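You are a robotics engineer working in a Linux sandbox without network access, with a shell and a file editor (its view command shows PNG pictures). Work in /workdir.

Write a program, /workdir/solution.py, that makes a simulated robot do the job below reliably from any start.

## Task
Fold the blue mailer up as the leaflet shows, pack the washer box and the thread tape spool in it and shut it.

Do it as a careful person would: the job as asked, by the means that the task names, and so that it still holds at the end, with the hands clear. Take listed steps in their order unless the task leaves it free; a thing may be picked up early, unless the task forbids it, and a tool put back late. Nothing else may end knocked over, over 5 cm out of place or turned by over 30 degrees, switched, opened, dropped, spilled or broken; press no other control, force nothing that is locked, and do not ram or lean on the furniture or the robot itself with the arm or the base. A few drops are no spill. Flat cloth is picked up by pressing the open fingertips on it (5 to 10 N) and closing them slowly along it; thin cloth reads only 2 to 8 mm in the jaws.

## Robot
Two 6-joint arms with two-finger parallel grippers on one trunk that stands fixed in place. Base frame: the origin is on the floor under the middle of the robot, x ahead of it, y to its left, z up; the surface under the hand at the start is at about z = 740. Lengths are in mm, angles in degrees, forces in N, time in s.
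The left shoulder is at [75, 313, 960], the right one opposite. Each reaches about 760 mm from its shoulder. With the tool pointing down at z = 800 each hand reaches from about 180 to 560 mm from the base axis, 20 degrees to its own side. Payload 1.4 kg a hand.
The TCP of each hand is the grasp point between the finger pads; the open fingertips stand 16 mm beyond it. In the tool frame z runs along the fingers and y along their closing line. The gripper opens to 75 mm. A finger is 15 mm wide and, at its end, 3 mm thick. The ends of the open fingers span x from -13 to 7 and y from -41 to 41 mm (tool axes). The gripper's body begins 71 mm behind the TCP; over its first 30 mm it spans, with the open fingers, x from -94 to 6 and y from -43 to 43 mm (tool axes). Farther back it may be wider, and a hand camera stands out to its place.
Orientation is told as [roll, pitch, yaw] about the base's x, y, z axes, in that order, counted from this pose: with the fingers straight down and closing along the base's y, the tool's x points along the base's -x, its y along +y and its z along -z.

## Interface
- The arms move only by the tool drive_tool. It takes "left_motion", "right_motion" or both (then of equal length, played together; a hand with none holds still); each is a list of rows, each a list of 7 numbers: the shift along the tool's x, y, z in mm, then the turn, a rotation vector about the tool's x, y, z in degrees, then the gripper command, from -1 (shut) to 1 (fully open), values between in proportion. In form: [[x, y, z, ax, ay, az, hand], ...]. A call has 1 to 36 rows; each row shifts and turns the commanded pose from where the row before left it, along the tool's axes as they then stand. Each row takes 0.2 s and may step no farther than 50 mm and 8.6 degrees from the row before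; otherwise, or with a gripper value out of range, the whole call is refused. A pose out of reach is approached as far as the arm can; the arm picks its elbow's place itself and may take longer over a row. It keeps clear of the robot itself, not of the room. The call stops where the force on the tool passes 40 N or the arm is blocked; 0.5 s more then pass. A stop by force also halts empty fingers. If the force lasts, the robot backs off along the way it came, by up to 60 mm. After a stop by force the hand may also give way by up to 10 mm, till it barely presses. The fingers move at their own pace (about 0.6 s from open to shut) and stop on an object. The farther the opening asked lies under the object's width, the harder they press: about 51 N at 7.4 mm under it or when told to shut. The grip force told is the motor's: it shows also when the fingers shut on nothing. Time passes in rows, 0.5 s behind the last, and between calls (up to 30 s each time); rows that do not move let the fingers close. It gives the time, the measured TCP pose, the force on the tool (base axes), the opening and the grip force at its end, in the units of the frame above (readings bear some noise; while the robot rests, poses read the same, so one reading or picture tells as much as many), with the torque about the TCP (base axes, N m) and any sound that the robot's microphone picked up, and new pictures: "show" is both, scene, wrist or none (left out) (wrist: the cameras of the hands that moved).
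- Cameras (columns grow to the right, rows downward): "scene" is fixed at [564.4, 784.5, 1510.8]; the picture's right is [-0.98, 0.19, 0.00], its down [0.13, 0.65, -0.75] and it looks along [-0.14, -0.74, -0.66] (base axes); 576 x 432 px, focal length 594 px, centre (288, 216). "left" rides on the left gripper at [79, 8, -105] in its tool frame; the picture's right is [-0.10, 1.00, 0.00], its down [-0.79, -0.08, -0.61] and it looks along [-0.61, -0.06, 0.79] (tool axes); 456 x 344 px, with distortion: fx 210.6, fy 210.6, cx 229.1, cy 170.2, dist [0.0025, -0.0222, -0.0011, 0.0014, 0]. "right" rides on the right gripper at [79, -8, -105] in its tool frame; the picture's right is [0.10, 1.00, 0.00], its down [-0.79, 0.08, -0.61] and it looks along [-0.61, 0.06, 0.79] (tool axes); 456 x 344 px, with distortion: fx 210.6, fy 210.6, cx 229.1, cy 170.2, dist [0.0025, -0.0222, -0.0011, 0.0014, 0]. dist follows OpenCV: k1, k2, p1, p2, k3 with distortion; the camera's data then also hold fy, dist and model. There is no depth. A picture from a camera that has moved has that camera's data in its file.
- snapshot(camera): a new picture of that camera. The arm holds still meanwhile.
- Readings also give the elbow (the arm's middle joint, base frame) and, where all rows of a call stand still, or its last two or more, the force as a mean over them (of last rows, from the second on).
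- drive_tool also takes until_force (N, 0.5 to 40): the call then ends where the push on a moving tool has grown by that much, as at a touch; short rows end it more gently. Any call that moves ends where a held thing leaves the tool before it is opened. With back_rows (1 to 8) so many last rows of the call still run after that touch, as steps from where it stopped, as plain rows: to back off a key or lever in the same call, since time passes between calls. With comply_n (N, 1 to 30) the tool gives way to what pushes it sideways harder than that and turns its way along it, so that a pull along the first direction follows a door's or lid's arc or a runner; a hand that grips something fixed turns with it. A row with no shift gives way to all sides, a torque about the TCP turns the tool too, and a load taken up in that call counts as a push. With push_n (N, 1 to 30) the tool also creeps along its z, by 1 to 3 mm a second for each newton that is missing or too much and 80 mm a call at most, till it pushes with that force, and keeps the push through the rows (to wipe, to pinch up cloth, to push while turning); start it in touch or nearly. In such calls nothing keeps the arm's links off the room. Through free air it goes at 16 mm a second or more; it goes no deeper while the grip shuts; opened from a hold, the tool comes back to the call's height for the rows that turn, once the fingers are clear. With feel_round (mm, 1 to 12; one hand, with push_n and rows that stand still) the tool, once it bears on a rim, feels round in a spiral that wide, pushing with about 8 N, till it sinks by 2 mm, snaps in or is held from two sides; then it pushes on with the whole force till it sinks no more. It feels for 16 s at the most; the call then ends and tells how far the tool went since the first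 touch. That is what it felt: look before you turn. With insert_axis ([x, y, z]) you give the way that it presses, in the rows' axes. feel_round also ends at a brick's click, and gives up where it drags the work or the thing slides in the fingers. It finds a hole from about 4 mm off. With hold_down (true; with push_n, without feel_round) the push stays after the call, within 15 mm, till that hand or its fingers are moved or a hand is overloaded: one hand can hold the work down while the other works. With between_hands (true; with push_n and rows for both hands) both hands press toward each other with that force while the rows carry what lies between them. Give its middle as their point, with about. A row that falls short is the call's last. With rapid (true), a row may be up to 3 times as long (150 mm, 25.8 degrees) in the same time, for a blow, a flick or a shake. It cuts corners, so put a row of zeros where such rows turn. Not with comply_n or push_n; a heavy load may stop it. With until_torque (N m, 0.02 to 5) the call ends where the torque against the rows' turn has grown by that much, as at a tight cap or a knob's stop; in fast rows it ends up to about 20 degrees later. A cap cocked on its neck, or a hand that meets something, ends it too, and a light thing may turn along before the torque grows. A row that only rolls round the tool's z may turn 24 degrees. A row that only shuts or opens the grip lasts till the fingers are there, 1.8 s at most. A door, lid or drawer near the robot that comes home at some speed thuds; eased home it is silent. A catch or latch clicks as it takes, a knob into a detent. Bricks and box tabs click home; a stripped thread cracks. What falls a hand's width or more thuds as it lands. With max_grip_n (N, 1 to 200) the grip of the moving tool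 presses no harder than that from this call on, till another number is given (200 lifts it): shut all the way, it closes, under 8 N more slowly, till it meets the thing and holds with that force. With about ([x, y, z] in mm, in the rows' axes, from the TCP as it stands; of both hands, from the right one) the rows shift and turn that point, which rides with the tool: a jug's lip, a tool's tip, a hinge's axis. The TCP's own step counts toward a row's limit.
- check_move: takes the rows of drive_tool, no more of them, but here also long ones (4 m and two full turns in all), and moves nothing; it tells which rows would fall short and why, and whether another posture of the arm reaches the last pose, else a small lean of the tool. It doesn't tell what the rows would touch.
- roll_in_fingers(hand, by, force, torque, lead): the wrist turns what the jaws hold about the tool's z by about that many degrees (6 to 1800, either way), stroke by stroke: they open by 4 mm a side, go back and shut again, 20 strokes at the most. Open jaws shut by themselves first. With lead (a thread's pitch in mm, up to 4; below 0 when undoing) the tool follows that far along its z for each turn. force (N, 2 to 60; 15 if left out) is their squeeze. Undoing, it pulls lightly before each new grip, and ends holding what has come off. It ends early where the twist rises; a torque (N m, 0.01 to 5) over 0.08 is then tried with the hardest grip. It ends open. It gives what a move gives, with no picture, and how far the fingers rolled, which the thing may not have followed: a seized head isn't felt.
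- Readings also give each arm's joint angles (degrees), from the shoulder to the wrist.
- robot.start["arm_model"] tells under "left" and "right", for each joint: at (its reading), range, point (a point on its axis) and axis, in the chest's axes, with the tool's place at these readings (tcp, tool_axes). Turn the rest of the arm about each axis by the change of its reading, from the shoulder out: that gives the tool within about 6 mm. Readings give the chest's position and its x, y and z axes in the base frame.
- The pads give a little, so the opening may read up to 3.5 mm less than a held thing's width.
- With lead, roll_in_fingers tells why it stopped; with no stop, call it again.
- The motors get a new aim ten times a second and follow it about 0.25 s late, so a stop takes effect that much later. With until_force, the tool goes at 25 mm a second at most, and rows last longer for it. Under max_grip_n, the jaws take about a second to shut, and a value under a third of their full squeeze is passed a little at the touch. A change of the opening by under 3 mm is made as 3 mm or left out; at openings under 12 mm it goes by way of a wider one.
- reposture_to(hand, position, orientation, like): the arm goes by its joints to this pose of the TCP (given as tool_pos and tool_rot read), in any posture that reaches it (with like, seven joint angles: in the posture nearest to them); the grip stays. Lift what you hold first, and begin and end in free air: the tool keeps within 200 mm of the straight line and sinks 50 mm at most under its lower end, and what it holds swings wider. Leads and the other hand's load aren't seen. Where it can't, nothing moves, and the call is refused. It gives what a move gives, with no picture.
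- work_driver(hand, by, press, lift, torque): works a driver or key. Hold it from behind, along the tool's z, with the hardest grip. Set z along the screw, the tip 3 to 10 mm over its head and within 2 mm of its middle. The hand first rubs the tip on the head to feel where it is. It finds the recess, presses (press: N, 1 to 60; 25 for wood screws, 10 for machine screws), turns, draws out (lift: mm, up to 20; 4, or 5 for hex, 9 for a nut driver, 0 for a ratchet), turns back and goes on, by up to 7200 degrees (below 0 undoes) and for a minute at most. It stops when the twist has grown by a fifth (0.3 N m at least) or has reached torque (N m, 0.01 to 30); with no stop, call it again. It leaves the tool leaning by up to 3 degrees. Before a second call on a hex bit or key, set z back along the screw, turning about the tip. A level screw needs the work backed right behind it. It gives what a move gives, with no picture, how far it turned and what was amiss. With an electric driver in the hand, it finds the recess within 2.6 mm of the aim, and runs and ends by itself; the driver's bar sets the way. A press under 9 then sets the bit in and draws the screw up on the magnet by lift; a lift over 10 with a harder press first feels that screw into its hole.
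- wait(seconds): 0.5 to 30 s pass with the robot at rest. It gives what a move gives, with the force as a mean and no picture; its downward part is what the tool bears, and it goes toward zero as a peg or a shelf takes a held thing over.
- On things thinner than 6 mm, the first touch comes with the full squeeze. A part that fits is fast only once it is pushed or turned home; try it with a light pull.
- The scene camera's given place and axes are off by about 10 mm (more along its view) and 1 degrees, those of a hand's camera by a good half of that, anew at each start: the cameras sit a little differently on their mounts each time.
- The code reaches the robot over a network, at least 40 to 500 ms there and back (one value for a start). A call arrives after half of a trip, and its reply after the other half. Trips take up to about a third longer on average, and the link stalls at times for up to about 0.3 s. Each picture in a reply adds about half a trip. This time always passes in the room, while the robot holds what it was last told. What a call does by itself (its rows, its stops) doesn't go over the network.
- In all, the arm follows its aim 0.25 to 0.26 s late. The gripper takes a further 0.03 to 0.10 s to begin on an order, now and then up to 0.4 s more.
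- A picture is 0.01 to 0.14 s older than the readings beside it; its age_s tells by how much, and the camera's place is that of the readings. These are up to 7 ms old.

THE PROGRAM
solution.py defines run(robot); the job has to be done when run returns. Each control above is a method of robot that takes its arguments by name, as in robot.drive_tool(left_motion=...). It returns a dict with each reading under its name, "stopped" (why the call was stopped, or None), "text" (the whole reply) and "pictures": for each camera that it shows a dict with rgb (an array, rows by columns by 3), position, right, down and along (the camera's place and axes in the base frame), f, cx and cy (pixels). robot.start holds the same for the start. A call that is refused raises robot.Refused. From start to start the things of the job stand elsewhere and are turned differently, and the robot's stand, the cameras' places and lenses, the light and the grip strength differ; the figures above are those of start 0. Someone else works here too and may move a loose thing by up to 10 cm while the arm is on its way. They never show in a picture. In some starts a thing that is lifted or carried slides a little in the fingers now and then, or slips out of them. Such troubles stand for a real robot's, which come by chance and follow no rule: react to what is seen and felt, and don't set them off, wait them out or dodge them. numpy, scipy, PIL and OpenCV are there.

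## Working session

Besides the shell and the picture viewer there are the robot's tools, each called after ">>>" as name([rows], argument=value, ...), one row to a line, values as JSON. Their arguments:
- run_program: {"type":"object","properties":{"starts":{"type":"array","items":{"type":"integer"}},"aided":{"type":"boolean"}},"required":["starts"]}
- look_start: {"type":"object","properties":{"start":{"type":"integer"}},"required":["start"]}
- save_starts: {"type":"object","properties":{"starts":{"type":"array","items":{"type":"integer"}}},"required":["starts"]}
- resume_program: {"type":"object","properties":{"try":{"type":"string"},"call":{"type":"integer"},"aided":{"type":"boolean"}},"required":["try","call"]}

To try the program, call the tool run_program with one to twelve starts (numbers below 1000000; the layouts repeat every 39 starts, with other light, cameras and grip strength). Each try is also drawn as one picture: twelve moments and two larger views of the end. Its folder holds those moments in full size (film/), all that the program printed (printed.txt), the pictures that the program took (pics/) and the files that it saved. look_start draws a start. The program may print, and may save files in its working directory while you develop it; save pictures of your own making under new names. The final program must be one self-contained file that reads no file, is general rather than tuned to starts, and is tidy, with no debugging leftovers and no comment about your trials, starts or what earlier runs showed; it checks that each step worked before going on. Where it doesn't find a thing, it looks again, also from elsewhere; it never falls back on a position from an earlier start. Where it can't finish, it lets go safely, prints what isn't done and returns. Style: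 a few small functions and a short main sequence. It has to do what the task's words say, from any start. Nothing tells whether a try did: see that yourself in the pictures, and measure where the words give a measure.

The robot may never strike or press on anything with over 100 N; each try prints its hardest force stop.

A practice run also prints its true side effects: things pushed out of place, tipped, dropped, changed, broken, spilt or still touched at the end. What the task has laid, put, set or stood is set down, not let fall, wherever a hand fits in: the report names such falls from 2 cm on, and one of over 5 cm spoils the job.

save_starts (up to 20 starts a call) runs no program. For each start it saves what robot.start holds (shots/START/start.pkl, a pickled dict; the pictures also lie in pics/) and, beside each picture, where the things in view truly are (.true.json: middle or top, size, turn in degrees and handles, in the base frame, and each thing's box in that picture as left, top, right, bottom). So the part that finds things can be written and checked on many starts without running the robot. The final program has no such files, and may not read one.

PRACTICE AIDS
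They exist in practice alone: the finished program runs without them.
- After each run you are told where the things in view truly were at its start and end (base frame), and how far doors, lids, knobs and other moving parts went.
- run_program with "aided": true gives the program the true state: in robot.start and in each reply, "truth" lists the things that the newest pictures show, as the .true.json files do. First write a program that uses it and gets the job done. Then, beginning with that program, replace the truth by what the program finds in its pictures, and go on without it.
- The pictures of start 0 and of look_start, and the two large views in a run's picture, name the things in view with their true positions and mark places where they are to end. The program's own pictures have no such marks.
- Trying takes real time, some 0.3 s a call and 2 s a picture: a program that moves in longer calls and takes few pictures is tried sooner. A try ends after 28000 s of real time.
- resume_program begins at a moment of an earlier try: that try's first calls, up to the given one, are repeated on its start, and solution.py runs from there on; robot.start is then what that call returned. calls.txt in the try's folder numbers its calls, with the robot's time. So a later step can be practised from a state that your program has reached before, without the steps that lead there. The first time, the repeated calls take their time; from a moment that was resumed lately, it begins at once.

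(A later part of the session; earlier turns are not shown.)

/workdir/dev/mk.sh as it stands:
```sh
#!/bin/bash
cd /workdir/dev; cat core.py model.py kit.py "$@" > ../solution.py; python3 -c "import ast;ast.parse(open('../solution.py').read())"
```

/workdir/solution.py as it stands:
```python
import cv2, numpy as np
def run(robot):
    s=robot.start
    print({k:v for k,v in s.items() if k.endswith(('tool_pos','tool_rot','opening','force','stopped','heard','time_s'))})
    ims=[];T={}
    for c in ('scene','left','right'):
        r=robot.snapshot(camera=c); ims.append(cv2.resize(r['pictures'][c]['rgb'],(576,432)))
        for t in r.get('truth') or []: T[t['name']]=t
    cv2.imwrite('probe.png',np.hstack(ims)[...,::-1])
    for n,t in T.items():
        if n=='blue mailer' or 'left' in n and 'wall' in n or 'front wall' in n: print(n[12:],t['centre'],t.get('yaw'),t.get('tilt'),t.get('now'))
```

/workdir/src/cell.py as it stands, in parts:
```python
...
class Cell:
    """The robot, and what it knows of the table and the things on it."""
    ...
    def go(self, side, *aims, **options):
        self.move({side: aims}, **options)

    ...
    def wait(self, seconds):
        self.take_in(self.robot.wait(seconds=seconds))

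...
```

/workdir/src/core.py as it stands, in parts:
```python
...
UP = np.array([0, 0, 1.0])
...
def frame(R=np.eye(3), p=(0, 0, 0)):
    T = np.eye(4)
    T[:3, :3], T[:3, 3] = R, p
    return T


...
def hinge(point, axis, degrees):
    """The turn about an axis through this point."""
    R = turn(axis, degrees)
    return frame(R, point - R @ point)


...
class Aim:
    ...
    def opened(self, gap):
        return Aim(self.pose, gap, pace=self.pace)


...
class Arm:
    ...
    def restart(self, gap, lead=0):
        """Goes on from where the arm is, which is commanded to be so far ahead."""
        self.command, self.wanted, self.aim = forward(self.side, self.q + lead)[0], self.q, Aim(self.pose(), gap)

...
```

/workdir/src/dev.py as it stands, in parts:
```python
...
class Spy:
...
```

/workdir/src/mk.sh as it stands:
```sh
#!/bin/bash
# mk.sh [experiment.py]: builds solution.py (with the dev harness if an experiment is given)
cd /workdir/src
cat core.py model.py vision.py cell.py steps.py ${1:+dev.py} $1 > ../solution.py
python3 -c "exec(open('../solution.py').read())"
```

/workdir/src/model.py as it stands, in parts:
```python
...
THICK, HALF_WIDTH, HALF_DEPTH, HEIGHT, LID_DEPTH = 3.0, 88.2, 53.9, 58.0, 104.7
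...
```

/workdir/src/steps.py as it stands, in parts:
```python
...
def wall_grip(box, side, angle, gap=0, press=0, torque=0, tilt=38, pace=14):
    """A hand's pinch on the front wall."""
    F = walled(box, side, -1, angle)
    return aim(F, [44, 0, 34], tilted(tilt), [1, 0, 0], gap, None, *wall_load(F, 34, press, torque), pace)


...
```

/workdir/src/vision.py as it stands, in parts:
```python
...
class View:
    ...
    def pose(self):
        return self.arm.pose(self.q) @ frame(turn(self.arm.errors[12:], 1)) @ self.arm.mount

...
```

View /workdir/runs/087_start306/probe.png

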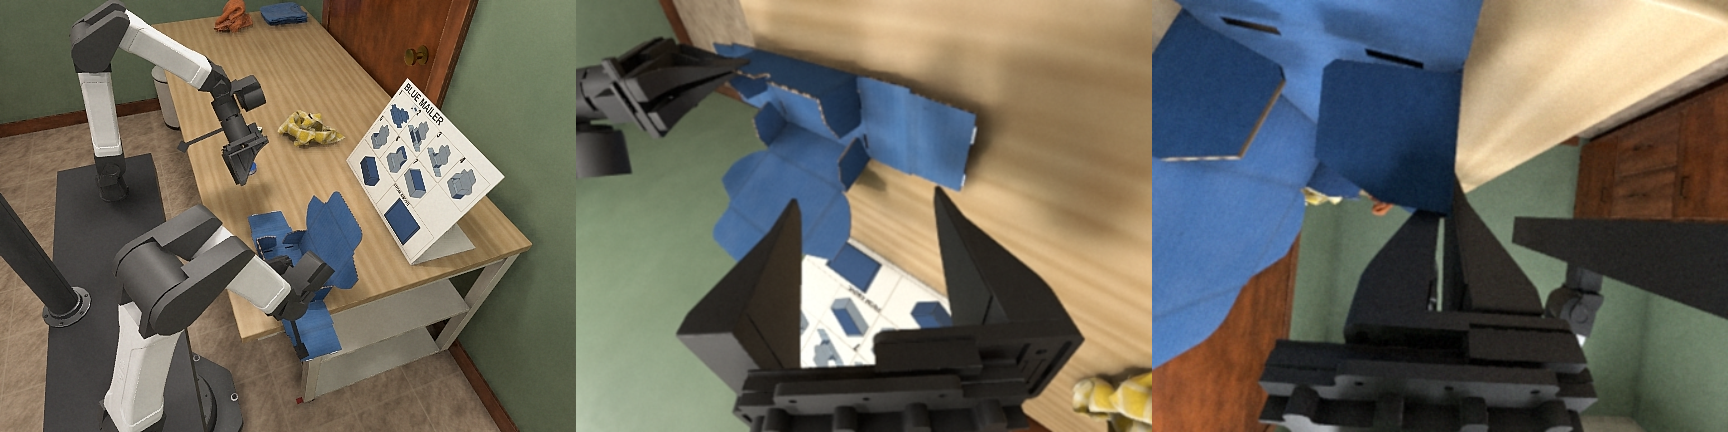

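>>> resume_program(try="086_start309", call=112, aided=true)

```text
start 309: the program ran to its end; ended at 339 s after 3 calls; force stops 1, the hardest at 40 N; side effects: returns front is still touched; picture: runs/088_start309/film.png
truly, at the start (base frame, mm): blue mailer middle [421.0, -81.0, 741.0], turned -70.0 degrees; washer box middle [493.0, 200.0, 749.0], turned 89.0 degrees; blue mailer inside top [425.0, -80.0, 743.0], turned -70.0 degrees; thread tape spool middle [637.0, 143.0, 748.0], turned 47.0 degrees; blue mailer right front ear middle [382.0, -211.0, 741.0], turned to -0.0 degrees (shut 90.0, open 0.0); blue mailer front wall middle [344.0, -109.0, 741.0], turned to 0.0 degrees (shut 90.0, open 0.0); blue mailer left inner wall middle [359.0, 90.0, 741.0], turned to 0.0 degrees (shut 90.0, open 0.0); blue mailer right outer wall middle [461.0, -191.0, 741.0], turned to -0.0 degrees (shut 90.0, open 0.0); blue mailer left wall top middle [370.0, 60.0, 741.0], turned to 0.0 degrees (shut 90.0, open 0.0); blue mailer right wall top middle [472.0, -222.0, 741.0], turned to 0.0 degrees (shut 90.0, open 0.0); blue mailer left outer wall middle [381.0, 30.0, 741.0], turned to -0.0 degrees (shut 90.0, open 0.0); blue mailer right inner wall middle [483.0, -252.0, 741.0], turned to 0.0 degrees (shut 90.0, open 0.0); blue mailer left back ear middle [461.0, 49.0, 741.0], turned to 0.0 degrees (shut 90.0, open 0.0); blue mailer left front ear middle [308.0, -7.0, 741.0], turned to -0.0 degrees (shut 90.0, open 0.0); blue mailer right back ear middle [535.0, -155.0, 741.0], turned to 0.0 degrees (shut 90.0, open 0.0); blue mailer back wall middle [499.0, -52.0, 741.0], turned to -0.0 degrees (shut 90.0, open 0.0)
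truly, at the end (base frame, mm): blue mailer middle [408.0, -7.0, 757.0], turned -90.0 degrees; washer box middle [574.0, 268.0, 749.0], turned 175.0 degrees; thread tape spool middle [676.0, 172.0, 748.0], turned 120.0 degrees; blue mailer right front ear middle [376.0, -95.0, 778.0], turned to 88.3 degrees (shut 90.0, open 0.0); blue mailer front wall middle [353.0, -10.0, 788.0], turned to 85.0 degrees (shut 90.0, open 0.0); blue mailer right outer wall middle [407.0, -124.0, 746.0], turned to 4.3 degrees (shut 90.0, open 0.0); blue mailer right back ear middle [448.0, -96.0, 778.0], turned to 87.7 degrees (shut 90.0, open 0.0); blue mailer back wall middle [471.0, -10.0, 782.0], turned to 74.9 degrees (shut 90.0, open 0.0); blue mailer left inner wall middle [409.0, 173.0, 778.0], turned to 0.0 degrees (shut 90.0, open 0.0); blue mailer right inner wall middle [407.0, -188.0, 744.0], turned to 0.9 degrees (shut 90.0, open 0.0); blue mailer left front ear middle [378.0, 75.0, 798.0], turned to 86.5 degrees (shut 90.0, open 0.0); blue mailer left wall top middle [409.0, 142.0, 774.0], turned to 0.1 degrees (shut 90.0, open 0.0); blue mailer right lid wing middle [496.0, -117.0, 848.0], turned to 0.2 degrees (shut 90.0, open 0.0); blue mailer lid middle [497.0, -19.0, 858.0], turned to -0.1 degrees (shut 90.0, open 0.0); blue mailer left outer wall middle [409.0, 110.0, 771.0], turned to 0.0 degrees (shut 90.0, open 0.0); blue mailer left back ear middle [449.0, 73.0, 797.0], turned to 91.8 degrees (shut 90.0, open 0.0)
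truly, parts that move: blue mailer right front ear turns from 90 (shut) to 0 (open) degrees: -0 at the start, -5.8 to 150.7 on the way, 88.3 at the end; blue mailer front wall turns from 90 (shut) to 0 (open) degrees: 0 at the start, 0 to 138.9 on the way, 85 at the end; blue mailer left inner wall turns from 90 (shut) to 0 (open) degrees: 0 at the start, -0.1 to 0.1 on the way, 0 at the end; blue mailer right outer wall turns from 90 (shut) to 0 (open) degrees: -0 at the start, -0 to 4.3 on the way, 4.3 at the end; blue mailer left wall top turns from 90 (shut) to 0 (open) degrees: 0 at the start, -0.3 to 0.1 on the way, 0.1 at the end; blue mailer right wall top turns from 90 (shut) to 0 (open) degrees: 0 at the start, -0.2 to 1.5 on the way, 1.2 at the end; blue mailer left outer wall turns from 90 (shut) to 0 (open) degrees: -0 at the start, -1.6 to 1.4 on the way, 0 at the end; blue mailer right inner wall turns from 90 (shut) to 0 (open) degrees: 0 at the start, 0 to 0.9 on the way, 0.9 at the end
{'stopped': None, 'time_s': 338.5, 'left_tool_pos': [348.8, 202.6, 894.6], 'left_tool_rot': [-38.2, -9.2, 6.0], 'left_contact_force': [3.7, -0.8, -0.6], 'left_opening': 74.9, 'left_grasp_force': 0.1, 'right_tool_pos': [353.0, -61.7, 807.0], 'right_tool_rot': [-8.3, -52.4, 95.4], 'right_contact_force': [4.1, 2.6, -3.5], 'right_opening': 2.6, 'right_grasp_force': 51.5}
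 [408.0, -7.0, 757.0] -90.0 7 None
front wall [353.0, -10.0, 788.0] None None 85.0
left inner wall [409.0, 173.0, 778.0] None None 0.0
left wall top [409.0, 142.0, 774.0] None None 0.1
left outer wall [409.0, 110.0, 771.0] None None 0.0
```

```bash
cd /workdir/src; cat > x7.py <<'E'
def run(robot):
    s=dict(robot.start); s['pictures']={c:robot.snapshot(camera=c)['pictures'][c] for c in ('left','right')}
    robot.start=s; cell=Cell(Spy(robot)); side=-1; a=cell.arms[1]
    def rolled(box,share,lift=8):
        roll = hinge([-side * HALF_WIDTH, 0, 0], [0, -side, 0], 15 * share)
        return wall_grip(frame(p=lift * share * UP) @ box @ roll, -side, 88)
    box=a.pose()@inv(rolled(np.eye(4),1).pose); a.restart(0); cell.box=box
    def tell(what):
        r=cell.robot; r.snapshot(camera='left'); T=r.true
        def z(n): return T[n]['centre'][2]
        print(what,'hand',(inv(box)@a.pose())[:3,3],'o%.1f'%a.opening,'box',T['blue mailer']['centre'],T['blue mailer']['tilt'],'Li',z('left inner'),'front',T['front']['centre'],T['front']['now'])
    tell('start')
    for lift,steps in ((8,(.25,.5,.75,1)),(8,(1,)),(0,(.5,1)),(8,(1,)),(8,(1,1.5))):
        cell.go(1,rolled(box,.5),rolled(box,0)); cell.go(1,rolled(box,0).opened(30),rolled(box,0).opened(30)); cell.go(1,rolled(box,0),wall_grip(box,1,88,press=2)); tell('regripped')
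        for sh_ in steps:
            cell.go(1,rolled(box,sh_,lift)); tell('  lift %d share %.2f'%(lift,sh_))
        cell.wait(3); tell('  later')
E
./mk.sh x7.py
```

```text
(no output)
```

>>> resume_program(try="086_start306", call=73, aided=true)

```text
start 306: the program ran to its end; ended at 329 s after 53 calls; force stops 0; side effects: returns front is still touched; picture: runs/089_start306/film.png
truly, at the start (base frame, mm): blue mailer middle [437.0, 83.0, 741.0], turned -90.0 degrees; washer box middle [489.0, 586.0, 749.0], turned 142.0 degrees; blue mailer inside top [441.0, 83.0, 743.0], turned -90.0 degrees; thread tape spool middle [429.0, 409.0, 748.0], turned 73.0 degrees; blue mailer right inner wall middle [436.0, -98.0, 741.0], turned to 0.0 degrees (shut 90.0, open 0.0); blue mailer right wall top middle [436.0, -67.0, 741.0], turned to 0.0 degrees (shut 90.0, open 0.0); blue mailer right front ear middle [355.0, -25.0, 741.0], turned to -0.0 degrees (shut 90.0, open 0.0); blue mailer right outer wall middle [436.0, -34.0, 741.0], turned to -0.0 degrees (shut 90.0, open 0.0); blue mailer right back ear middle [518.0, -26.0, 741.0], turned to 0.0 degrees (shut 90.0, open 0.0)
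truly, at the end (base frame, mm): blue mailer middle [421.0, 7.0, 789.0], turned -90.0 degrees; blue mailer inside top [425.0, 7.0, 791.0], turned -90.0 degrees; thread tape spool middle [429.0, 409.0, 748.0], turned 73.0 degrees; blue mailer right front ear middle [389.0, -83.0, 783.0], turned to 87.4 degrees (shut 90.0, open 0.0); blue mailer front wall middle [366.0, -4.0, 816.0], turned to 87.4 degrees (shut 90.0, open 0.0); blue mailer left inner wall middle [422.0, 175.0, 859.0], turned to 0.2 degrees (shut 90.0, open 0.0); blue mailer right outer wall middle [420.0, -102.0, 747.0], turned to 5.8 degrees (shut 90.0, open 0.0); blue mailer right back ear middle [461.0, -85.0, 788.0], turned to 89.3 degrees (shut 90.0, open 0.0); blue mailer left wall top middle [422.0, 146.0, 847.0], turned to 0.2 degrees (shut 90.0, open 0.0); blue mailer right wall top middle [420.0, -133.0, 738.0], turned to -0.3 degrees (shut 90.0, open 0.0); blue mailer left outer wall middle [422.0, 116.0, 834.0], turned to 0.0 degrees (shut 90.0, open 0.0); blue mailer right inner wall middle [420.0, -164.0, 728.0], turned to -0.1 degrees (shut 90.0, open 0.0); blue mailer back wall middle [485.0, -4.0, 814.0], turned to 70.5 degrees (shut 90.0, open 0.0); blue mailer left front ear middle [390.0, 76.0, 849.0], turned to 86.6 degrees (shut 90.0, open 0.0); blue mailer right lid wing middle [512.0, -124.0, 848.0], turned to 0.2 degrees (shut 90.0, open 0.0); blue mailer lid middle [512.0, -33.0, 885.0], turned to -0.4 degrees (shut 90.0, open 0.0)
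truly, parts that move: blue mailer right inner wall turns from 90 (shut) to 0 (open) degrees: 0 at the start, -0.1 to 0 on the way, -0.1 at the end; blue mailer right wall top turns from 90 (shut) to 0 (open) degrees: 0 at the start, -0.3 to 0 on the way, -0.3 at the end; blue mailer right front ear turns from 90 (shut) to 0 (open) degrees: -0 at the start, -0 to 89.1 on the way, 87.4 at the end; blue mailer right outer wall turns from 90 (shut) to 0 (open) degrees: -0 at the start, -0.5 to 11.3 on the way, 5.8 at the end; blue mailer right back ear turns from 90 (shut) to 0 (open) degrees: 0 at the start, 0 to 89.5 on the way, 89.3 at the end; blue mailer front wall turns from 90 (shut) to 0 (open) degrees: 82.5 at the start, 82.5 to 87.4 on the way, 87.4 at the end; blue mailer back wall turns from 90 (shut) to 0 (open) degrees: 74 at the start, 70.5 to 74 on the way, 70.5 at the end; blue mailer left front ear turns from 90 (shut) to 0 (open) degrees: 86.7 at the start, 86.6 to 86.7 on the way, 86.6 at the end
start hand [ 54.7 -55.1  53.7] o2.6 box [416.0, -6.0, 749.0] 6 Li 753.0 front [362.0, -6.0, 783.0] 82.5
regripped hand [ 41.6 -50.2  41.5] o2.5 box [425.0, 14.0, 742.0] 0 Li 743.0 front [369.0, 15.0, 770.0] 87.0
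  lift 8 share 0.25 hand [ 47.  -50.7  44.5] o2.5 box [422.0, 14.0, 746.0] 3 Li 757.0 front [366.0, 12.0, 775.0] 86.6
  lift 8 share 0.50 hand [ 50.5 -51.   48.4] o2.5 box [421.0, 13.0, 755.0] 7 Li 778.0 front [366.0, 10.0, 783.0] 86.6
  lift 8 share 0.75 hand [ 53.1 -51.8  52.6] o2.5 box [420.0, 14.0, 763.0] 11 Li 799.0 front [365.0, 8.0, 792.0] 86.9
  lift 8 share 1.00 hand [ 56.7 -51.9  56.4] o2.5 box [420.0, 13.0, 771.0] 14 Li 817.0 front [365.0, 5.0, 799.0] 86.9
  later hand [ 57.  -51.9  56.4] o2.5 box [420.0, 12.0, 771.0] 14 Li 818.0 front [365.0, 5.0, 799.0] 86.9
regripped hand [ 42.6 -52.5  40.7] o2.6 box [423.0, 13.0, 742.0] 0 Li 742.0 front [367.0, 13.0, 770.0] 87.0
  lift 8 share 1.00 hand [ 57.4 -53.   56.2] o2.6 box [419.0, 11.0, 772.0] 15 Li 818.0 front [364.0, 4.0, 800.0] 87.2
  later hand [ 57.6 -53.   56.2] o2.6 box [419.0, 11.0, 772.0] 15 Li 818.0 front [364.0, 4.0, 800.0] 87.2
regripped hand [ 42.7 -52.3  40.6] o2.6 box [423.0, 12.0, 742.0] 0 Li 742.0 front [368.0, 12.0, 770.0] 87.2
  lift 0 share 0.50 hand [ 50.5 -50.8  45.5] o2.6 box [422.0, 12.0, 752.0] 7 Li 774.0 front [367.0, 8.0, 780.0] 86.7
  lift 0 share 1.00 hand [ 57.2 -51.   50. ] o2.6 box [423.0, 11.0, 766.0] 15 Li 812.0 front [367.0, 4.0, 794.0] 86.9
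  later hand [ 57.2 -51.1  49.9] o2.6 box [422.0, 11.0, 766.0] 15 Li 813.0 front [367.0, 4.0, 794.0] 86.9
regripped hand [ 42.9 -51.6  41.2] o2.6 box [424.0, 12.0, 742.0] 0 Li 742.0 front [368.0, 12.0, 770.0] 87.1
  lift 8 share 1.00 hand [ 57.2 -52.8  57. ] o2.6 box [419.0, 11.0, 772.0] 15 Li 819.0 front [364.0, 4.0, 800.0] 87.3
  later hand [ 57.4 -53.   56.8] o2.6 box [419.0, 11.0, 772.0] 15 Li 819.0 front [364.0, 4.0, 800.0] 87.3
regripped hand [ 43.1 -52.2  41. ] o2.6 box [423.0, 11.0, 741.0] 0 Li 742.0 front [368.0, 12.0, 770.0] 87.1
  lift 8 share 1.00 hand [ 57.1 -51.9  56. ] o2.5 box [420.0, 11.0, 771.0] 15 Li 817.0 front [365.0, 3.0, 799.0] 87.3
  lift 8 share 1.50 hand [ 64.3 -52.   63.5] o2.5 box [421.0, 7.0, 789.0] 23 Li 859.0 front [366.0, -3.0, 816.0] 87.4
  later hand [ 64.2 -52.1  63.6] o2.5 box [421.0, 7.0, 789.0] 23 Li 859.0 front [366.0, -4.0, 816.0] 87.4
```

```bash
cd /workdir/src; wc -l core.py model.py vision.py cell.py steps.py dev.py x1.py x7.py; cat mk.sh; cat x1.py; cat x7.py
```

```text
  260 core.py
   77 model.py
  357 vision.py
  132 cell.py
  892 steps.py
  126 dev.py
    4 x1.py
   17 x7.py
 1865 total
#!/bin/bash
# mk.sh [experiment.py]: builds solution.py (with the dev harness if an experiment is given)
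cd /workdir/src
cat core.py model.py vision.py cell.py steps.py ${1:+dev.py} $1 > ../solution.py
python3 -c "exec(open('../solution.py').read())"
NAMES='survey clearS clearW slide measure front back earRF earRB earLF earLB sideL sideR packS packW wingR flap wingL shut'.split()
STEPS=[(n,*s[1:]) for n,s in zip(NAMES,STEPS)]+[('end',None)]
PEEK=()
def run(robot): dev_run(robot,STEPS,'end')
def run(robot):
    s=dict(robot.start); s['pictures']={c:robot.snapshot(camera=c)['pictures'][c] for c in ('left','right')}
    robot.start=s; cell=Cell(Spy(robot)); side=-1; a=cell.arms[1]
    def rolled(box,share,lift=8):
        roll = hinge([-side * HALF_WIDTH, 0, 0], [0, -side, 0], 15 * share)
        return wall_grip(frame(p=lift * share * UP) @ box @ roll, -side, 88)
    box=a.pose()@inv(rolled(np.eye(4),1).pose); a.restart(0); cell.box=box
    def tell(what):
        r=cell.robot; r.snapshot(camera='left'); T=r.true
        def z(n): return T[n]['centre'][2]
        print(what,'hand',(inv(box)@a.pose())[:3,3],'o%.1f'%a.opening,'box',T['blue mailer']['centre'],T['blue mailer']['tilt'],'Li',z('left inner'),'front',T['front']['centre'],T['front']['now'])
    tell('start')
    for lift,steps in ((8,(.25,.5,.75,1)),(8,(1,)),(0,(.5,1)),(8,(1,)),(8,(1,1.5))):
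        cell.go(1,rolled(box,.5),rolled(box,0)); cell.go(1,rolled(box,0).opened(30),rolled(box,0).opened(30)); cell.go(1,rolled(box,0),wall_grip(box,1,88,press=2)); tell('regripped')
        for sh_ in steps:
            cell.go(1,rolled(box,sh_,lift)); tell('  lift %d share %.2f'%(lift,sh_))
        cell.wait(3); tell('  later')
```

```bash
cd /workdir/src; sed -n 1,330p steps.py
```

```text
# ---------------------------------------------------------------- looking round

STANDS = [frame(p=shift) @ flat(0, 0, -90) for shift in ((0, 0, 0), (60, 120, 60), (90, -60, 60))]
SURVEY = (([340, 350, 230], [0, -.2, 1], [1, -.2, 0]), ([140, 380, 230], [.25, -.2, 1], [1, -.2, 0]),
          ([260, 450, 220], [0, -.35, 1], [0, -1, 0]))
WORK_VIEWS = (([130, -40, 110], [.15, -.5, .85], [0, -1, 0]), ([135, 0, 150], [0, -.2, 1], [1, 0, 0]),
              ([190, 20, 120], [.55, .1, .83], [-1, 0, 0]), ([130, 0, 120], [.5, 0, .85], [1, 0, 0]),
              ([190, -50, 150], [.62, -.2, .75], [0, -1, 0]))


def survey(cell):
    """Finds the blank, the table and the goods, and chooses where to work."""
    views = []
    for stand in STANDS:
        views += cell.tour(stand, SURVEY)
        for arm in cell.arms.values():
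            own = [view for view in views if view.arm is arm]
            tints = np.array([view.tint(2, 0) for view in own])
            arm.mount, arm.cast = find_mount(own), np.median([arm.cast, *tints[tints > .17]])
        if (blank := find_blank(views)) is not None:
            break
    check(blank is not None, "the blank isn't to be seen")
    cell.box = blank
    cell.see_blank(views)
    cell.goods = {good: find_good(views, good, cell.table, cell.box @ panel_frames({})) for good in GOODS}
    cell.bench, cell.edge_pose = choose_bench(cell.table), choose_edge_pose(cell.table)
    cell.turning = choose_turning_place(cell.table, cell.box, cell.edge_pose)


def choose_bench(table):
    """The pose for folding: between the arms, well on the table, and with room for the right forearm."""
    def amiss(bench):
        rooms = table.depth(bench[:3, 3]), *table.room_at(apply(bench, [[70, 0, 0], [260, 130, 0]]))
        return abs(bench[1, 3]) + np.maximum(np.subtract([80, 60, 50], rooms), 0) @ [9, 9, 3]
    return min((flat(400, y, -90 + y / 10) for y in range(-160, 61, 4)), key=amiss)


def at_edge(table, x, yaw):
    """The blank's pose with its front wall over the table's edge, this far along the edge."""
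    overhang = 22 + 28 * abs(table.inward[1])       # an edge that runs along the trunk leaves the hand less room
    out = table.depth(turn(UP, yaw) @ FRONT_RIM) + overhang
    return flat(*(x * np.cross(UP, table.inward) - out * table.inward)[:2], yaw)


def crowding(table, points):
    """About how many of these points lie on or beside something that stands on the table."""
    return np.sum(np.clip(1 - table.room_at(points) / 20, 0, 1) * (table.depth(points) > 35))


def choose_edge_pose(table):
    """The pose at the edge that leaves the arms the most leeway for swinging the floor up."""
    def score(box):
        rim = apply(box, RIM_START)
        aims = [(-1, each) for each in swing_aims(box)] + [(1, hold_back_wall(box, height)) for height in (5, 60)]
        ease = min(15, *(joint_leeway(side, each.pose) for side, each in aims))
        gap = min(70, rim[RIM_START[:, 1] < 54, 0].min() - 110, *(trunk_gap(each.pose) for _, each in aims))
        return ease + gap / 3 - abs(place(box)[2] - square) / 10 - crowding(table, rim)
    square = np.degrees(np.arctan2(-table.inward[0], table.inward[1]))
    return max((at_edge(table, x, square + d) for x in range(-100, 440, 20) for d in range(-28, 29, 4)), key=score)


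# ---------------------------------------------------------------- sliding the blank

MIDDLE = frame(p=[0, 50, 0])
PRESS_POINTS = ((0, -60), (0, 20), (0, 100), (0, 210), (150, 0), (60, 165), (60, -50),
                (-150, 0), (-60, 165), (-60, -50))


def route(box, goal, turning):
    """The blank's poses after each stroke on its way to the goal. A wide turn is made at the turning place."""
    here, end, lays = place(box @ MIDDLE), place(goal @ MIDDLE), []
    while not lays or norm(way) > 1:
        way = end - here
        way[2] = (way[2] + 180) % 360 - 180
        if abs(way[2]) > 30:
            way[:2] = turning[:2] - here[:2]
            way[2] *= norm(way[:2]) < 90
        here = here + way / max(1, norm(way[:2]) / 80, abs(way[2]) / 22)
        lays.append(flat(*here) @ inv(MIDDLE))
    return lays


def choose_turning_place(table, box, goal):
    """Where to turn the blank, so that it sweeps nothing away and doesn't hang far over the edge."""
    def cost(turning):
        lays = route(box, goal, turning)
        rims = np.vstack([apply(lay, RIM_START) for lay in lays])
        return len(lays) + crowding(table, rims) / 3 + np.sum(table.depth(rims) < -50) / 15
    middle, along = apply(goal, MIDDLE[:3, 3]), np.cross(UP, table.inward)
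    places = [middle + x * along + y * table.inward for x in range(-200, 41, 40) for y in range(0, 101, 20)]
    return min(places, key=cost)


def press(side, point, height, force=(0, 0, 0), pace=25):
    """Closed fingertips over a point of the table, leaning back as far as the reach asks."""
    reach = (point - shoulder(side)) * [1, 1, 0]
    wrist = UP - unit(reach) * np.interp(norm(reach), [380, 650], [0, .8]) + [0, -.25 * side, 0]
    return aim(np.eye(4), point + height * UP, wrist, [-.3, -side, 0], force=force, pace=pace)


def choose_press_points(table, box, target):
    """For each hand where a stroke starts and ends, allowing for slip: far apart, on the table and within reach."""
    def ease(side, ends):
        poses = [press(side, end, 5).pose for end in ends]
        return min(*(leeway(side, pose) for pose in poses), *(table.room_at(ends) - 25),
                   *(440 - table.depth(apply(pose, np.vstack(HAND))).max() for pose in poses))

    def score(pair):
        (right, _, right_ease), (left, _, left_ease) = pair
        gap = clearance(press(1, right[0], 5).pose, apply(press(-1, left[0], 5).pose, np.vstack(HAND)))
        gap = min(gap - 60, (left - right)[:, 1].min() - 70)
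        return 30 * min(right_ease, left_ease, gap / 3, 10) + norm(left[0] - right[0])
    ends = [np.array([apply(pose, [*point, 0]) for pose in (box, target)]) for point in PRESS_POINTS]
    ends = [np.array([start, end + (end - start) * (.15 + 9 / max(norm(end - start), 6))]) for start, end in ends]
    options = [[(each, side, ease(side, each)) for each in ends] for side in NAME]
    return {side: each for each, side, _ in max(product(*options), key=score)}


def stroke(cell, target):
    """Presses on the blank with both hands and slides it toward the target."""
    points, ways = choose_press_points(cell.table, cell.box, target), {}
    for side, (start, end) in points.items():
        pull = 3.5 * (end - start) / max(norm(end - start), 10) - 9 * UP
        ways[side] = [press(side, start, 70, pace=45), press(side, start, 22), press(side, start, 7, pace=6),
                      press(side, start, 4, -9 * UP, 10), press(side, start, 4, pull), press(side, end, 4, pull, 12),
                      press(side, end, 5, pace=10), press(side, end, 30, pace=15),
                      press(side, end - [0, 70 * side, 0], 130, pace=40).opened(75)]
    cell.move(ways)
    cell.box = target
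    cell.see_blank([cell.view(side) for side in NAME])


def lies_at_edge(cell):
    off = place(inv(cell.edge_pose) @ cell.box)
    out = cell.table.inward @ (apply(cell.box, FRONT_RIM) - apply(cell.edge_pose, FRONT_RIM))
    return abs(off[0]) < 20 and abs(off[2]) < 5 and abs(out) < 7


def slide_to_edge(cell):
    for _ in range(20):
        along = cell.edge_pose[:3, 3] @ np.cross(UP, cell.table.inward)
        cell.edge_pose = at_edge(cell.table, along, place(cell.edge_pose)[2])
        if lies_at_edge(cell):
            return
        stroke(cell, route(cell.box, cell.edge_pose, cell.turning)[0])
    raise Trouble("the blank doesn't slide to the table's edge")


def measure_arms(cell):
    """Learns the arms' errors in the postures of the work."""
    cell.see_blank(cell.tour(cell.bench, WORK_VIEWS))


# ---------------------------------------------------------------- front and back wall

FRONT_RIM, SLOPE, SWING = np.array([-50, -112, 0]), 67, 104      # where the finger hooks, how steeply, how far


def walled(box, side, wall, angle):
    """A wall's frame: x along its crease toward this side, y into the box and z up the wall."""
    R = [[1, 0, 0], [0, -wall * sin(angle), wall * cos(angle)], [0, cos(angle), sin(angle)]]
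    return sided(box, side) @ frame(R, [0, wall * HALF_DEPTH, 1.5])


def tipped(box, angle):
    """The mailer's frame with the floor swung up about the back crease."""
    return box @ panel_frames({"floor": angle})[0]


def hold_back_wall(box, height, force=0):
    back = np.interp(place(box)[2], [-115, -98], [.58, .44])
    return aim(box, [55, 84, height], [.56, back, .6], [1, 0, 0], force=[0, 0, -force])


def hook(box, angle, force=0):
    """The left hand's lower finger under the front wall, with the floor swung up by this angle."""
    def ray(a):
        return np.array([0, -cos(a), sin(a)])
    slope = np.interp(angle, [10, 45], [SLOPE, 60])
    point = apply(tipped(np.eye(4), angle), FRONT_RIM) - 25 * ray(max(angle, slope))
    push = force * (ray(angle + 90) - ray(angle) * (angle < slope))
    return aim(box, point, ray(slope), [-1, 0, 0], 72, UP, push, pace=14)


def under_rim(box, raised=0):
    """The left hand's way down past the front wall's rim and under it, upright at first to keep off the trunk."""
    way = ((-12, 130, 80, 40), (-12, 30, 84, 35), (-10, 0, 83, 15), (-4, -13, 74, 10), (8, -26, SLOPE, 10))
    rim = apply(tipped(np.eye(4), raised), FRONT_RIM)
    return [aim(box, rim + [0, y, z], [0, -cos(slope), sin(slope)], [-1, 0, 0], 72, UP, pace=pace)
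            for y, z, slope, pace in way]


def wall_load(F, height, press, torque):
    """The force and the torque of a pinch so high up a wall that presses the crease down and bends the wall inward."""
    down = F[:3, :3].T @ [0, 0, -press]
    return down, np.cross([0, 0, -height], down) - [torque, 0, 0]


def wall_grip(box, side, angle, gap=0, press=0, torque=0, tilt=38, pace=14):
    """A hand's pinch on the front wall."""
    F = walled(box, side, -1, angle)
    return aim(F, [44, 0, 34], tilted(tilt), [1, 0, 0], gap, None, *wall_load(F, 34, press, torque), pace)


def front_grip(box, angle, gap=0, **loads):
    """The left hand's steeper pinch, which it keeps while the front wall turns a long way."""
    return wall_grip(box, -1, angle, gap, tilt=24, **loads)


def swing_aims(box):
    """The left hand's chief poses while it swings the floor up and lays it down again."""
    return [*under_rim(box)[1:], hook(box, 50), hook(box, SWING), front_grip(tipped(box, 57), 5), front_grip(box, 72)]


def pinches_card(cell, side):
    return 1 < cell.arms[side].opening < 7


def swing_floor(cell):
    """Creases the back wall: the right hand holds it down, and the left one swings the floor up over it.
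    On its way back the left hand pinches the front wall."""
    raised = max(cell.angles["back"], 0)
    if raised < 8:
        slide_to_edge(cell)
    box, lifted = cell.box, hold_back_wall(cell.box, 15)
    cell.go(1, hold_back_wall(box, 12).shifted(110 * UP, 40), hold_back_wall(box, 30), hold_back_wall(box, 9),
            hold_back_wall(box, 5, 11))
    cell.go(-1, *under_rim(box, raised),
            *(hook(box, angle, .7 + angle / 130) for angle in np.linspace(raised + 10, SWING, 9)))
    cell.wait(3)
    cell.go(-1, hook(box, 85), hook(box, 65), *(front_grip(tipped(box, 57), 3, gap) for gap in (66, 20, 0, 0)))
    cell.angles["floor"] = 57
    cell.rest({1: [hold_back_wall(box, 9), lifted, lifted.backed(60)]})


def catch_front(cell):
    """Pinches the front wall where it has been left standing."""
    floor = cell.angles["floor"]
    around = front_grip(tipped(cell.box, floor), max(cell.angles["front"], 57 - floor), 72)
    cell.go(-1, around.backed(60).shifted(50 * UP, 40), around.backed(45), around, around.opened(0), around.opened(0))


def bend_front(cell):
    """Lays the floor down by the pinched front wall, takes it to the bench and bends that wall well over."""
    box, turned = cell.box, yawed(cell.bench, 24)
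    way, lower = untwist(inv(box) @ turned), [angle for angle in (45, 33, 20) if angle < cell.angles["floor"]]
    cell.go(-1, *(front_grip(tipped(box, angle), 72 - 1.2 * angle, press=1) for angle in lower),
            front_grip(box, 74, press=2, torque=110),
            *(front_grip(box @ twist(way * share), 85, press=2, torque=130) for share in np.linspace(0, 1, 5)),
            *(front_grip(turned, angle, press=1 + angle / 50, torque=2.1 * angle) for angle in (100, 115, 128, 140)))
    check(pinches_card(cell, -1), "the front wall has slipped from the fingers")
    cell.wait(11)
    cell.box, cell.angles["floor"] = yawed(cell.bench, -10), 0
    cell.go(-1, front_grip(turned, 115, press=1, torque=100), front_grip(turned, 88, press=1),
            front_grip(cell.box, 88, press=1), front_grip(cell.box, 85))
    let_go(cell, -1)


def crease_front(cell):
    """Raises the front wall, and the back wall by half. After a mishap either the floor or the lid may lie flat."""
    if cell.tries:
        cell.look(*({"floor": floor, "back": back, "front": front} for floor, back, front in
                    ((0, 0, 0), (25, 25, 0), (50, 50, 0), (0, 45, 25), (0, 45, 60))))
    if cell.angles["floor"] < 40 and cell.angles["front"] < 20:
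        swing_floor(cell)
    else:
        catch_front(cell)
    check(pinches_card(cell, -1), "the front wall wasn't caught")
    bend_front(cell)
    cell.look({"front": 81, "back": 45})
    check(cell.angles["front"] > 72, "the front wall doesn't stay up")


def let_go(cell, side, distance=70, gap=30):
    """Opens a hand and draws it back."""
    cell.hold(None)
    here = cell.arms[side].aim
    slack = Aim(here.pose, gap)
    cell.rest({side: [here.opened(here.gap), slack, slack.backed(distance), slack.backed(distance).shifted(40 * UP)]})


def crease_back(cell):
    """Bends the back wall well over by its right ear."""
    def grip(angle, gap=0, torque=0, out=0, pace=14):
        F = walled(box, 1, 1, angle)
        load = wall_load(F, 33, torque / 108 + (torque > 0), torque)
        return aim(F, [104 + out, 0, 33 + out / 4], tilted(30), [-1, 0, 0], gap, None, *load, pace)
    box, rest = cell.box, cell.angles["back"]
    first = max(rest, 47) + 10
    cell.go(1, grip(80, 45, out=90, pace=40), grip(first, 45, out=45, pace=30), grip(first, 45, pace=20),
            grip(first), grip(first))
    check(pinches_card(cell, 1), "the back wall wasn't caught")
    cell.go(1, *(grip(angle, torque=4 * (angle - max(rest, angle / 2))) for angle in np.linspace(first + 15, 140, 5)))
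    cell.wait(11)
    cell.rest({1: [grip(110, torque=100), grip(84), grip(84, 30), grip(84, 30, out=45, pace=30),
                   grip(84, 30, out=90, pace=40)]})
    cell.look({"back": 78})
    check(cell.angles["back"] > 68, "the back wall doesn't stay up")


def take_front_wall(cell, side):
    """One hand takes the box by its front wall and holds it at the bench."""
    if cell.holder == side:
        return
    if cell.holder:
        let_go(cell, cell.holder)
        cell.look()
    around = wall_grip(cell.box, side, cell.angles["front"], 36, pace=20)
    cell.go(side, around.backed(70).shifted(50 * UP, 40), around.backed(45), around, around.opened(0),
            wall_grip(cell.box, side, 88, press=1), wall_grip(cell.bench, side, 88, press=2))
    check(pinches_card(cell, side), "the front wall wasn't caught")
    cell.box, cell.angles["front"] = cell.bench, 88
    cell.hold(side)
    cell.look()


def back_to_bench(cell):
    """Slides the box back if it has wandered from the bench."""
    off = place(inv(cell.bench) @ cell.box)
    if norm(off[:2]) > 25 or abs(off[2]) > 8:
        take_front_wall(cell, -1)
        let_go(cell, -1)
        cell.look()


# ---------------------------------------------------------------- ears and sides

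def fold_ear(cell, side, wall):
```

```bash
cd /workdir/src; sed -n 330,560p steps.py
```

```text
def fold_ear(cell, side, wall):
    """Pokes an ear far inward, so that it springs back to square. At first its wall comes along."""
    def poke(angle, force=0, clear=0):
        F = walled(cell.box, side, wall, np.interp(angle, [70, 110], [90, rest]))
        normal = np.array([-sin(angle), cos(angle), 0])
        height = np.interp(angle, [40, 70, 130], [25, 17, 8]) if wall > 0 else 17
        lean = np.interp(angle, [0, 60, 150], [-.05, .05, .45])
        return aim(F, [85 + 36 * cos(angle), 36 * sin(angle), height] - (5 + clear) * normal,
                   tilted(np.interp(height, [17, 25], [35, 41])) + [0, lean, 0], [-1, 0, 0],
                   force=force * (normal - .35 * UP * (angle > 95)), pace=14)
    take_front_wall(cell, -side)
    ear, rest = named(side, WALL[wall] + " ear"), cell.angles[WALL[wall]]
    before, after = poke(0, clear=12 + .7 * (90 - rest)), poke(85, clear=8)
    cell.go(side, before.backed(70, 40), before.backed(35), before,
            *(poke(angle, 1.5 + angle / 165) for angle in np.linspace(20, 150 if wall > 0 else 144, 7)))
    cell.wait(6)
    cell.rest({side: [poke(125, 1), poke(105), after, after.backed(70)]})
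    cell.look({ear: 88})
    check(cell.angles[ear] > 65, "an ear doesn't stay in")


ROLL = ((45, 50, 40), (70, 48, 40), (100, 45, 39), (115, 42, 38), (130, 38, 37), (145, 33, 36), (160, 30, 32))


def on_inner_wall(raised, bent, out):
    """A point on the inner wall's outside, with the outer wall raised and the inner one bent over by these angles."""
    legs = ((HEIGHT, raised), (7, raised + bent / 2), (out, raised + bent), (2, raised + bent - 90))
    return np.array([HALF_WIDTH, 0, 1.5]) + sum(length * tilted(90 - angle) for length, angle in legs)


def astride(F, point, tilt, gap, force=(0, 0, 0), pace=12):
    """A hand astride a side of the box, with its inner finger at this point."""
    wrist = tilted(tilt) * cos(32) + [0, -sin(32), 0]
    return aim(F, point, wrist, [0, -1, 0], gap, tilted(90 + tilt), force, pace=pace)


def raise_side(cell, side):
    """The holding hand rolls the box a little, the other gets under the lifted side and raises it."""
    def rolled(share):
        roll = hinge([-side * HALF_WIDTH, 0, 0], [0, -side, 0], 15 * share)
        return wall_grip(frame(p=8 * share * UP) @ box @ roll, -side, 88)
    box, F, under = cell.box, sided(cell.box, side), on_inner_wall(20, 15, 40)
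    cell.go(-side, rolled(.5), rolled(1))
    cell.go(side, astride(F, under + [70, 0, 25], 58, 0, pace=40), astride(F, under + [40, 0, -4], 58, 0, pace=25),
            astride(F, under, 58, 0, pace=20))
    cell.go(-side, rolled(.5), wall_grip(box, -side, 88, press=3))
    cell.go(side, *(astride(F, on_inner_wall(raised, bent, 42), 55, gap, raised / 80 * tilted(-raised - bent))
                    for raised, bent, gap in ((36, 14, 0), (52, 15, 20), (68, 16, 40), (84, 20, 54))))


def rolling(box, side, bent, prop, out, raised=90, loose=0):
    """One finger props the outer wall so high up, and the other rolls the inner wall over and down."""
    point = on_inner_wall(raised, bent, out)
    span = point - ([HALF_WIDTH, 0, 0] + prop * tilted(90 - raised) + 2 * tilted(180 - raised))
    return astride(sided(box, side), point + loose / 2 * unit(span), np.degrees(np.arctan2(span[2], -span[0])),
                   norm(span) + loose, np.array([-1.2 * (bent < 90), 0, -bent / 50]) * (not loose))


def around_lid(box, side, angle, gap, out=0, pace=20):
    return aim(walled(box, side, 1, angle), [62 + out, 0, 112 + out / 3], tilted(70), UP, gap, pace=pace)


def hold_upright(cell, side):
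    """One hand sets the back wall upright, so that its ear is out of the way, and holds the box by the lid."""
    cell.go(side, *(around_lid(cell.box, side, *each) for each in
                    ((88, 70, 95, 40), (80, 70, 80), (80, 70), (84, 8), (92, 8), (92, 0))))
    check(pinches_card(cell, side), "the lid wasn't caught")
    cell.hold(side)


def seat_tabs(cell, side):
    """Pinches the inner wall to the outer one; then the inner finger alone drags its tabs down into their slots."""
    def inner(x, height, gap, out=0, down=0):
        return astride(F, [x, 0, height], 0, gap, [out, down / 4, -down])
    F = sided(cell.box, side)
    cell.go(side, inner(57, 24, 30, 0, 1), inner(51, 15, 36, 0, 1), inner(49, 4, 38, 0, 3))
    height = cell.arms[side].pose()[2, 3] - TABLE + 10
    cell.go(side, *(inner(87 - gap, height, gap) for gap in (38, 24, 15, 9, 9, 9)))
    cell.work(inner(78, height, 9, 4, 2), inner(78, height, 15, 4, 3), *[inner(78, height, 15, 4.5, 16)] * 3)
    free = inner(55, height, 60)
    cell.work(inner(78, height, 15, 2, 8), inner(72, height, 22, 0, 3), free, free.shifted(75 * UP, 25))


def press_side(cell, side):
    """Presses on top of a side with the fingers' slanting edge, so that its tabs click home."""
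    def top(height, force=0, pace=20):
        return aim(sided(cell.box, side), [62, -4, height], tilted(37) + [0, -.12, 0], [-1, 0, 0],
                   force=[0, 0, -force], pace=pace)
    cell.go(side, top(85).backed(45), top(80), top(62, 2, 10), top(61, 24))
    cell.wait(1.5)
    cell.rest({side: [top(61, 2), top(85), top(85).backed(45)]})


def side_angles(side, *angles):
    return {named(side, part): angle for part, angle in zip(("outer", "top", "inner"), angles)}


def stands(cell, side):
    return cell.angles[named(side, "outer")] > 80


def begin_roll(cell, side):
    """Brings the outer wall upright and the inner wall half over, from flat or from where they have sprung to."""
    if cell.angles[named(side, "outer")] < 25:
        cell.clicked = False
        raise_side(cell, side)
        cell.go(side, *(rolling(cell.box, side, *each) for each in ROLL[:3]))
    else:
        above = [rolling(cell.box, side, 85, 45, 39, raised, 14 * (raised < 55)) for raised in (54, 60, 75, 90)]
        cell.go(side, above[0].backed(60, 40), *above, rolling(cell.box, side, *ROLL[2]))


def fold_side(cell, side):
    """Raises the outer wall, and locks the inner wall over the ears."""
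    sprung, locked = side_angles(side, 52, 48, 63), side_angles(side, 90, 90, 90)
    take_front_wall(cell, -side)
    begin_roll(cell, side)
    cell.angles.update(sprung)
    if not stands(cell, -side):
        let_go(cell, -side)
        hold_upright(cell, -side)
    cell.go(side, *(rolling(cell.box, side, *each) for each in ROLL[3:]))
    cell.wait(4)
    seat_tabs(cell, side)
    press_side(cell, side)
    let_go(cell, -side, 95, 50)
    cell.angles["front"] = cell.angles["back"] = 88 if cell.clicked or stands(cell, -side) else 82
    cell.look(*[locked] if cell.clicked else [sprung, side_angles(side, 0, 0, 0), side_angles(side, 90, 80, 100)])
    check(stands(cell, side), "the side has sprung open")
    check(cell.clicked or cell.tries > 1, "the tabs haven't clicked home")


# ---------------------------------------------------------------- the goods

TILTS, LIFT = (32, 42), 30
FOLDED = {crease: 90 for crease in PANELS if crease.split()[-1] not in ("floor", "lid", "flap", "wing")}


def rim_points(box, angles):
    frames = (box @ panel_frames(angles))[RIM_PANEL]
    return np.einsum("nij,nj->ni", frames[:, :3, :3], RIM_START) + frames[:, :3, 3]


def other_goods(cell, good):
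    """The points of each other good that is known to lie on the table."""
    return [apply(pose, other.solid) for other, pose in cell.goods.items() if other is not good and pose is not None]


def grasp(pose, tilt, slope=0, gap=75, force=0, pace=20):
    """The left hand round a good, leaning toward the x of its pose."""
    return aim(pose @ hinge([0, 0, 9], [1, 0, 0], slope), [-tilt / 14, 0, 2 + 6 * sin(tilt)], tilted(tilt),
               [1, 0, 0], gap, force=[0, 0, -force], pace=pace)


def beside_lid(box):
    """The left hand on its way round the lid's wing."""
    return grasp(box @ frame(turn(UP, -90), [-215, 80, 135]), TILTS[0], pace=40)


def choose_grasp(cell, good, pose, mailer, tilts):
    """How easily the good can be taken at this pose beside the mailer's points, and by which pose, tilt and slope."""
    def ease(option):
        taking = grasp(*option)
        over, poses = taking.backed(100).pose, [taking.pose, taking.shifted(LIFT * UP).pose]
        poses += [frame(p=share * (gate - over[:3, 3])) @ over for share in (0, .3, .6)]
        reach, room = min(leeway(-1, each) for each in poses[:3]), min(clearance(each, points) for each in poses)
        return min(reach, 3 * reach, room / 2 - 4, 14) - abs(option[2]) / 3
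    gate = beside_lid(cell.bench).pose[:3, 3]
    points = np.vstack([mailer[mailer[:, 2] > TABLE + 10], *other_goods(cell, good), np.zeros(3)])
    poses = [yawed(pose, heading) for heading in range(0, 360, 20 if good.round else 180)]
    best = max(product(poses, tilts, (0,) if good.round else (0, -10, 10)), key=ease)
    return ease(best), best


def seek(cell, good, views):
    """Finds the good in these views or, failing that, from elsewhere. Notes the other good too if it shows."""
    for stand in (*STANDS, None):
        found = {each: find_good(views, each, cell.table, cell.box @ panel_frames(cell.angles)) for each in GOODS}
        cell.goods.update({each: pose for each, pose in found.items() if pose is not None})
        if found[good] is not None:
            return
        check(stand is not None, f"the {good.name} isn't to be seen")
        cell.go(-1, cell.arms[-1].aim.shifted(max(TABLE + 200 - cell.arms[-1].pose()[2, 3], 0) * UP))
        views = cell.tour(frame(p=50 * UP) @ stand, SURVEY)
        cell.rest({1: []})


def toward_left_arm(point):
    return unit((shoulder(-1) - point) * [1, 1, 0])


def within_reach(cell, good, mailer, tilts):
    """The good's pose if it can be taken there, or else the best one on its way to the left arm."""
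    def ease(way):
        return min(choose_grasp(cell, good, frame(p=way * near) @ pose, mailer, tilts)[0], 6) - way / 20
    pose = cell.goods[good]
    near = toward_left_arm(pose[:3, 3])
    if ease(0) > 1:
        return pose
    ways = [way for way in range(30, 181, 30) if cell.table.room_at(pose[:3, 3] + way * near) > 40]
    return frame(p=max([0, *ways], key=ease) * near) @ pose


def draw_near(cell, good, pose):
    """Slides the good to this pose, with a fingertip on top of it."""
    def tip(point, height, force=0, pace=15):
        return aim(np.eye(4), point + (good.height + height) * UP, UP + 1.1 * near, np.cross(near, UP),
                   force=force * (near / 2 - UP), pace=pace)
    start, end = cell.goods[good][:3, 3], pose[:3, 3]
    near, cell.goods[good] = toward_left_arm(start), pose
    cell.go(-1, tip(start + 30 * near, 60, pace=35), tip(start, 12), tip(start, -3, 3), tip(end, -3, 3),
            tip(end - 5 * near, 0), tip(end, 50))


def reach_over(cell, good, tilts):
    """Brings the open left hand over the good, and again while a look shows it to lie elsewhere. Gives the grasp."""
    arm, mailer = cell.arms[-1], rim_points(cell.box, cell.angles)
    for looks in range(6):
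        pose = within_reach(cell, good, mailer, tilts)
        if looks and norm(pose - cell.goods[good]) > 1:
            draw_near(cell, good, pose)
        _, hold = choose_grasp(cell, good, pose, mailer, tilts)
        over = grasp(*hold).backed(100, 40)
        if looks and arm.opening > 70 and norm(over.pose[:3, 3] - arm.pose()[:3, 3]) < 60:
            break
        cell.go(-1, over.shifted(60 * UP, 40), over)
        seek(cell, good, [cell.view(-1)])
    return hold


def pick(cell, good, tilts):
```

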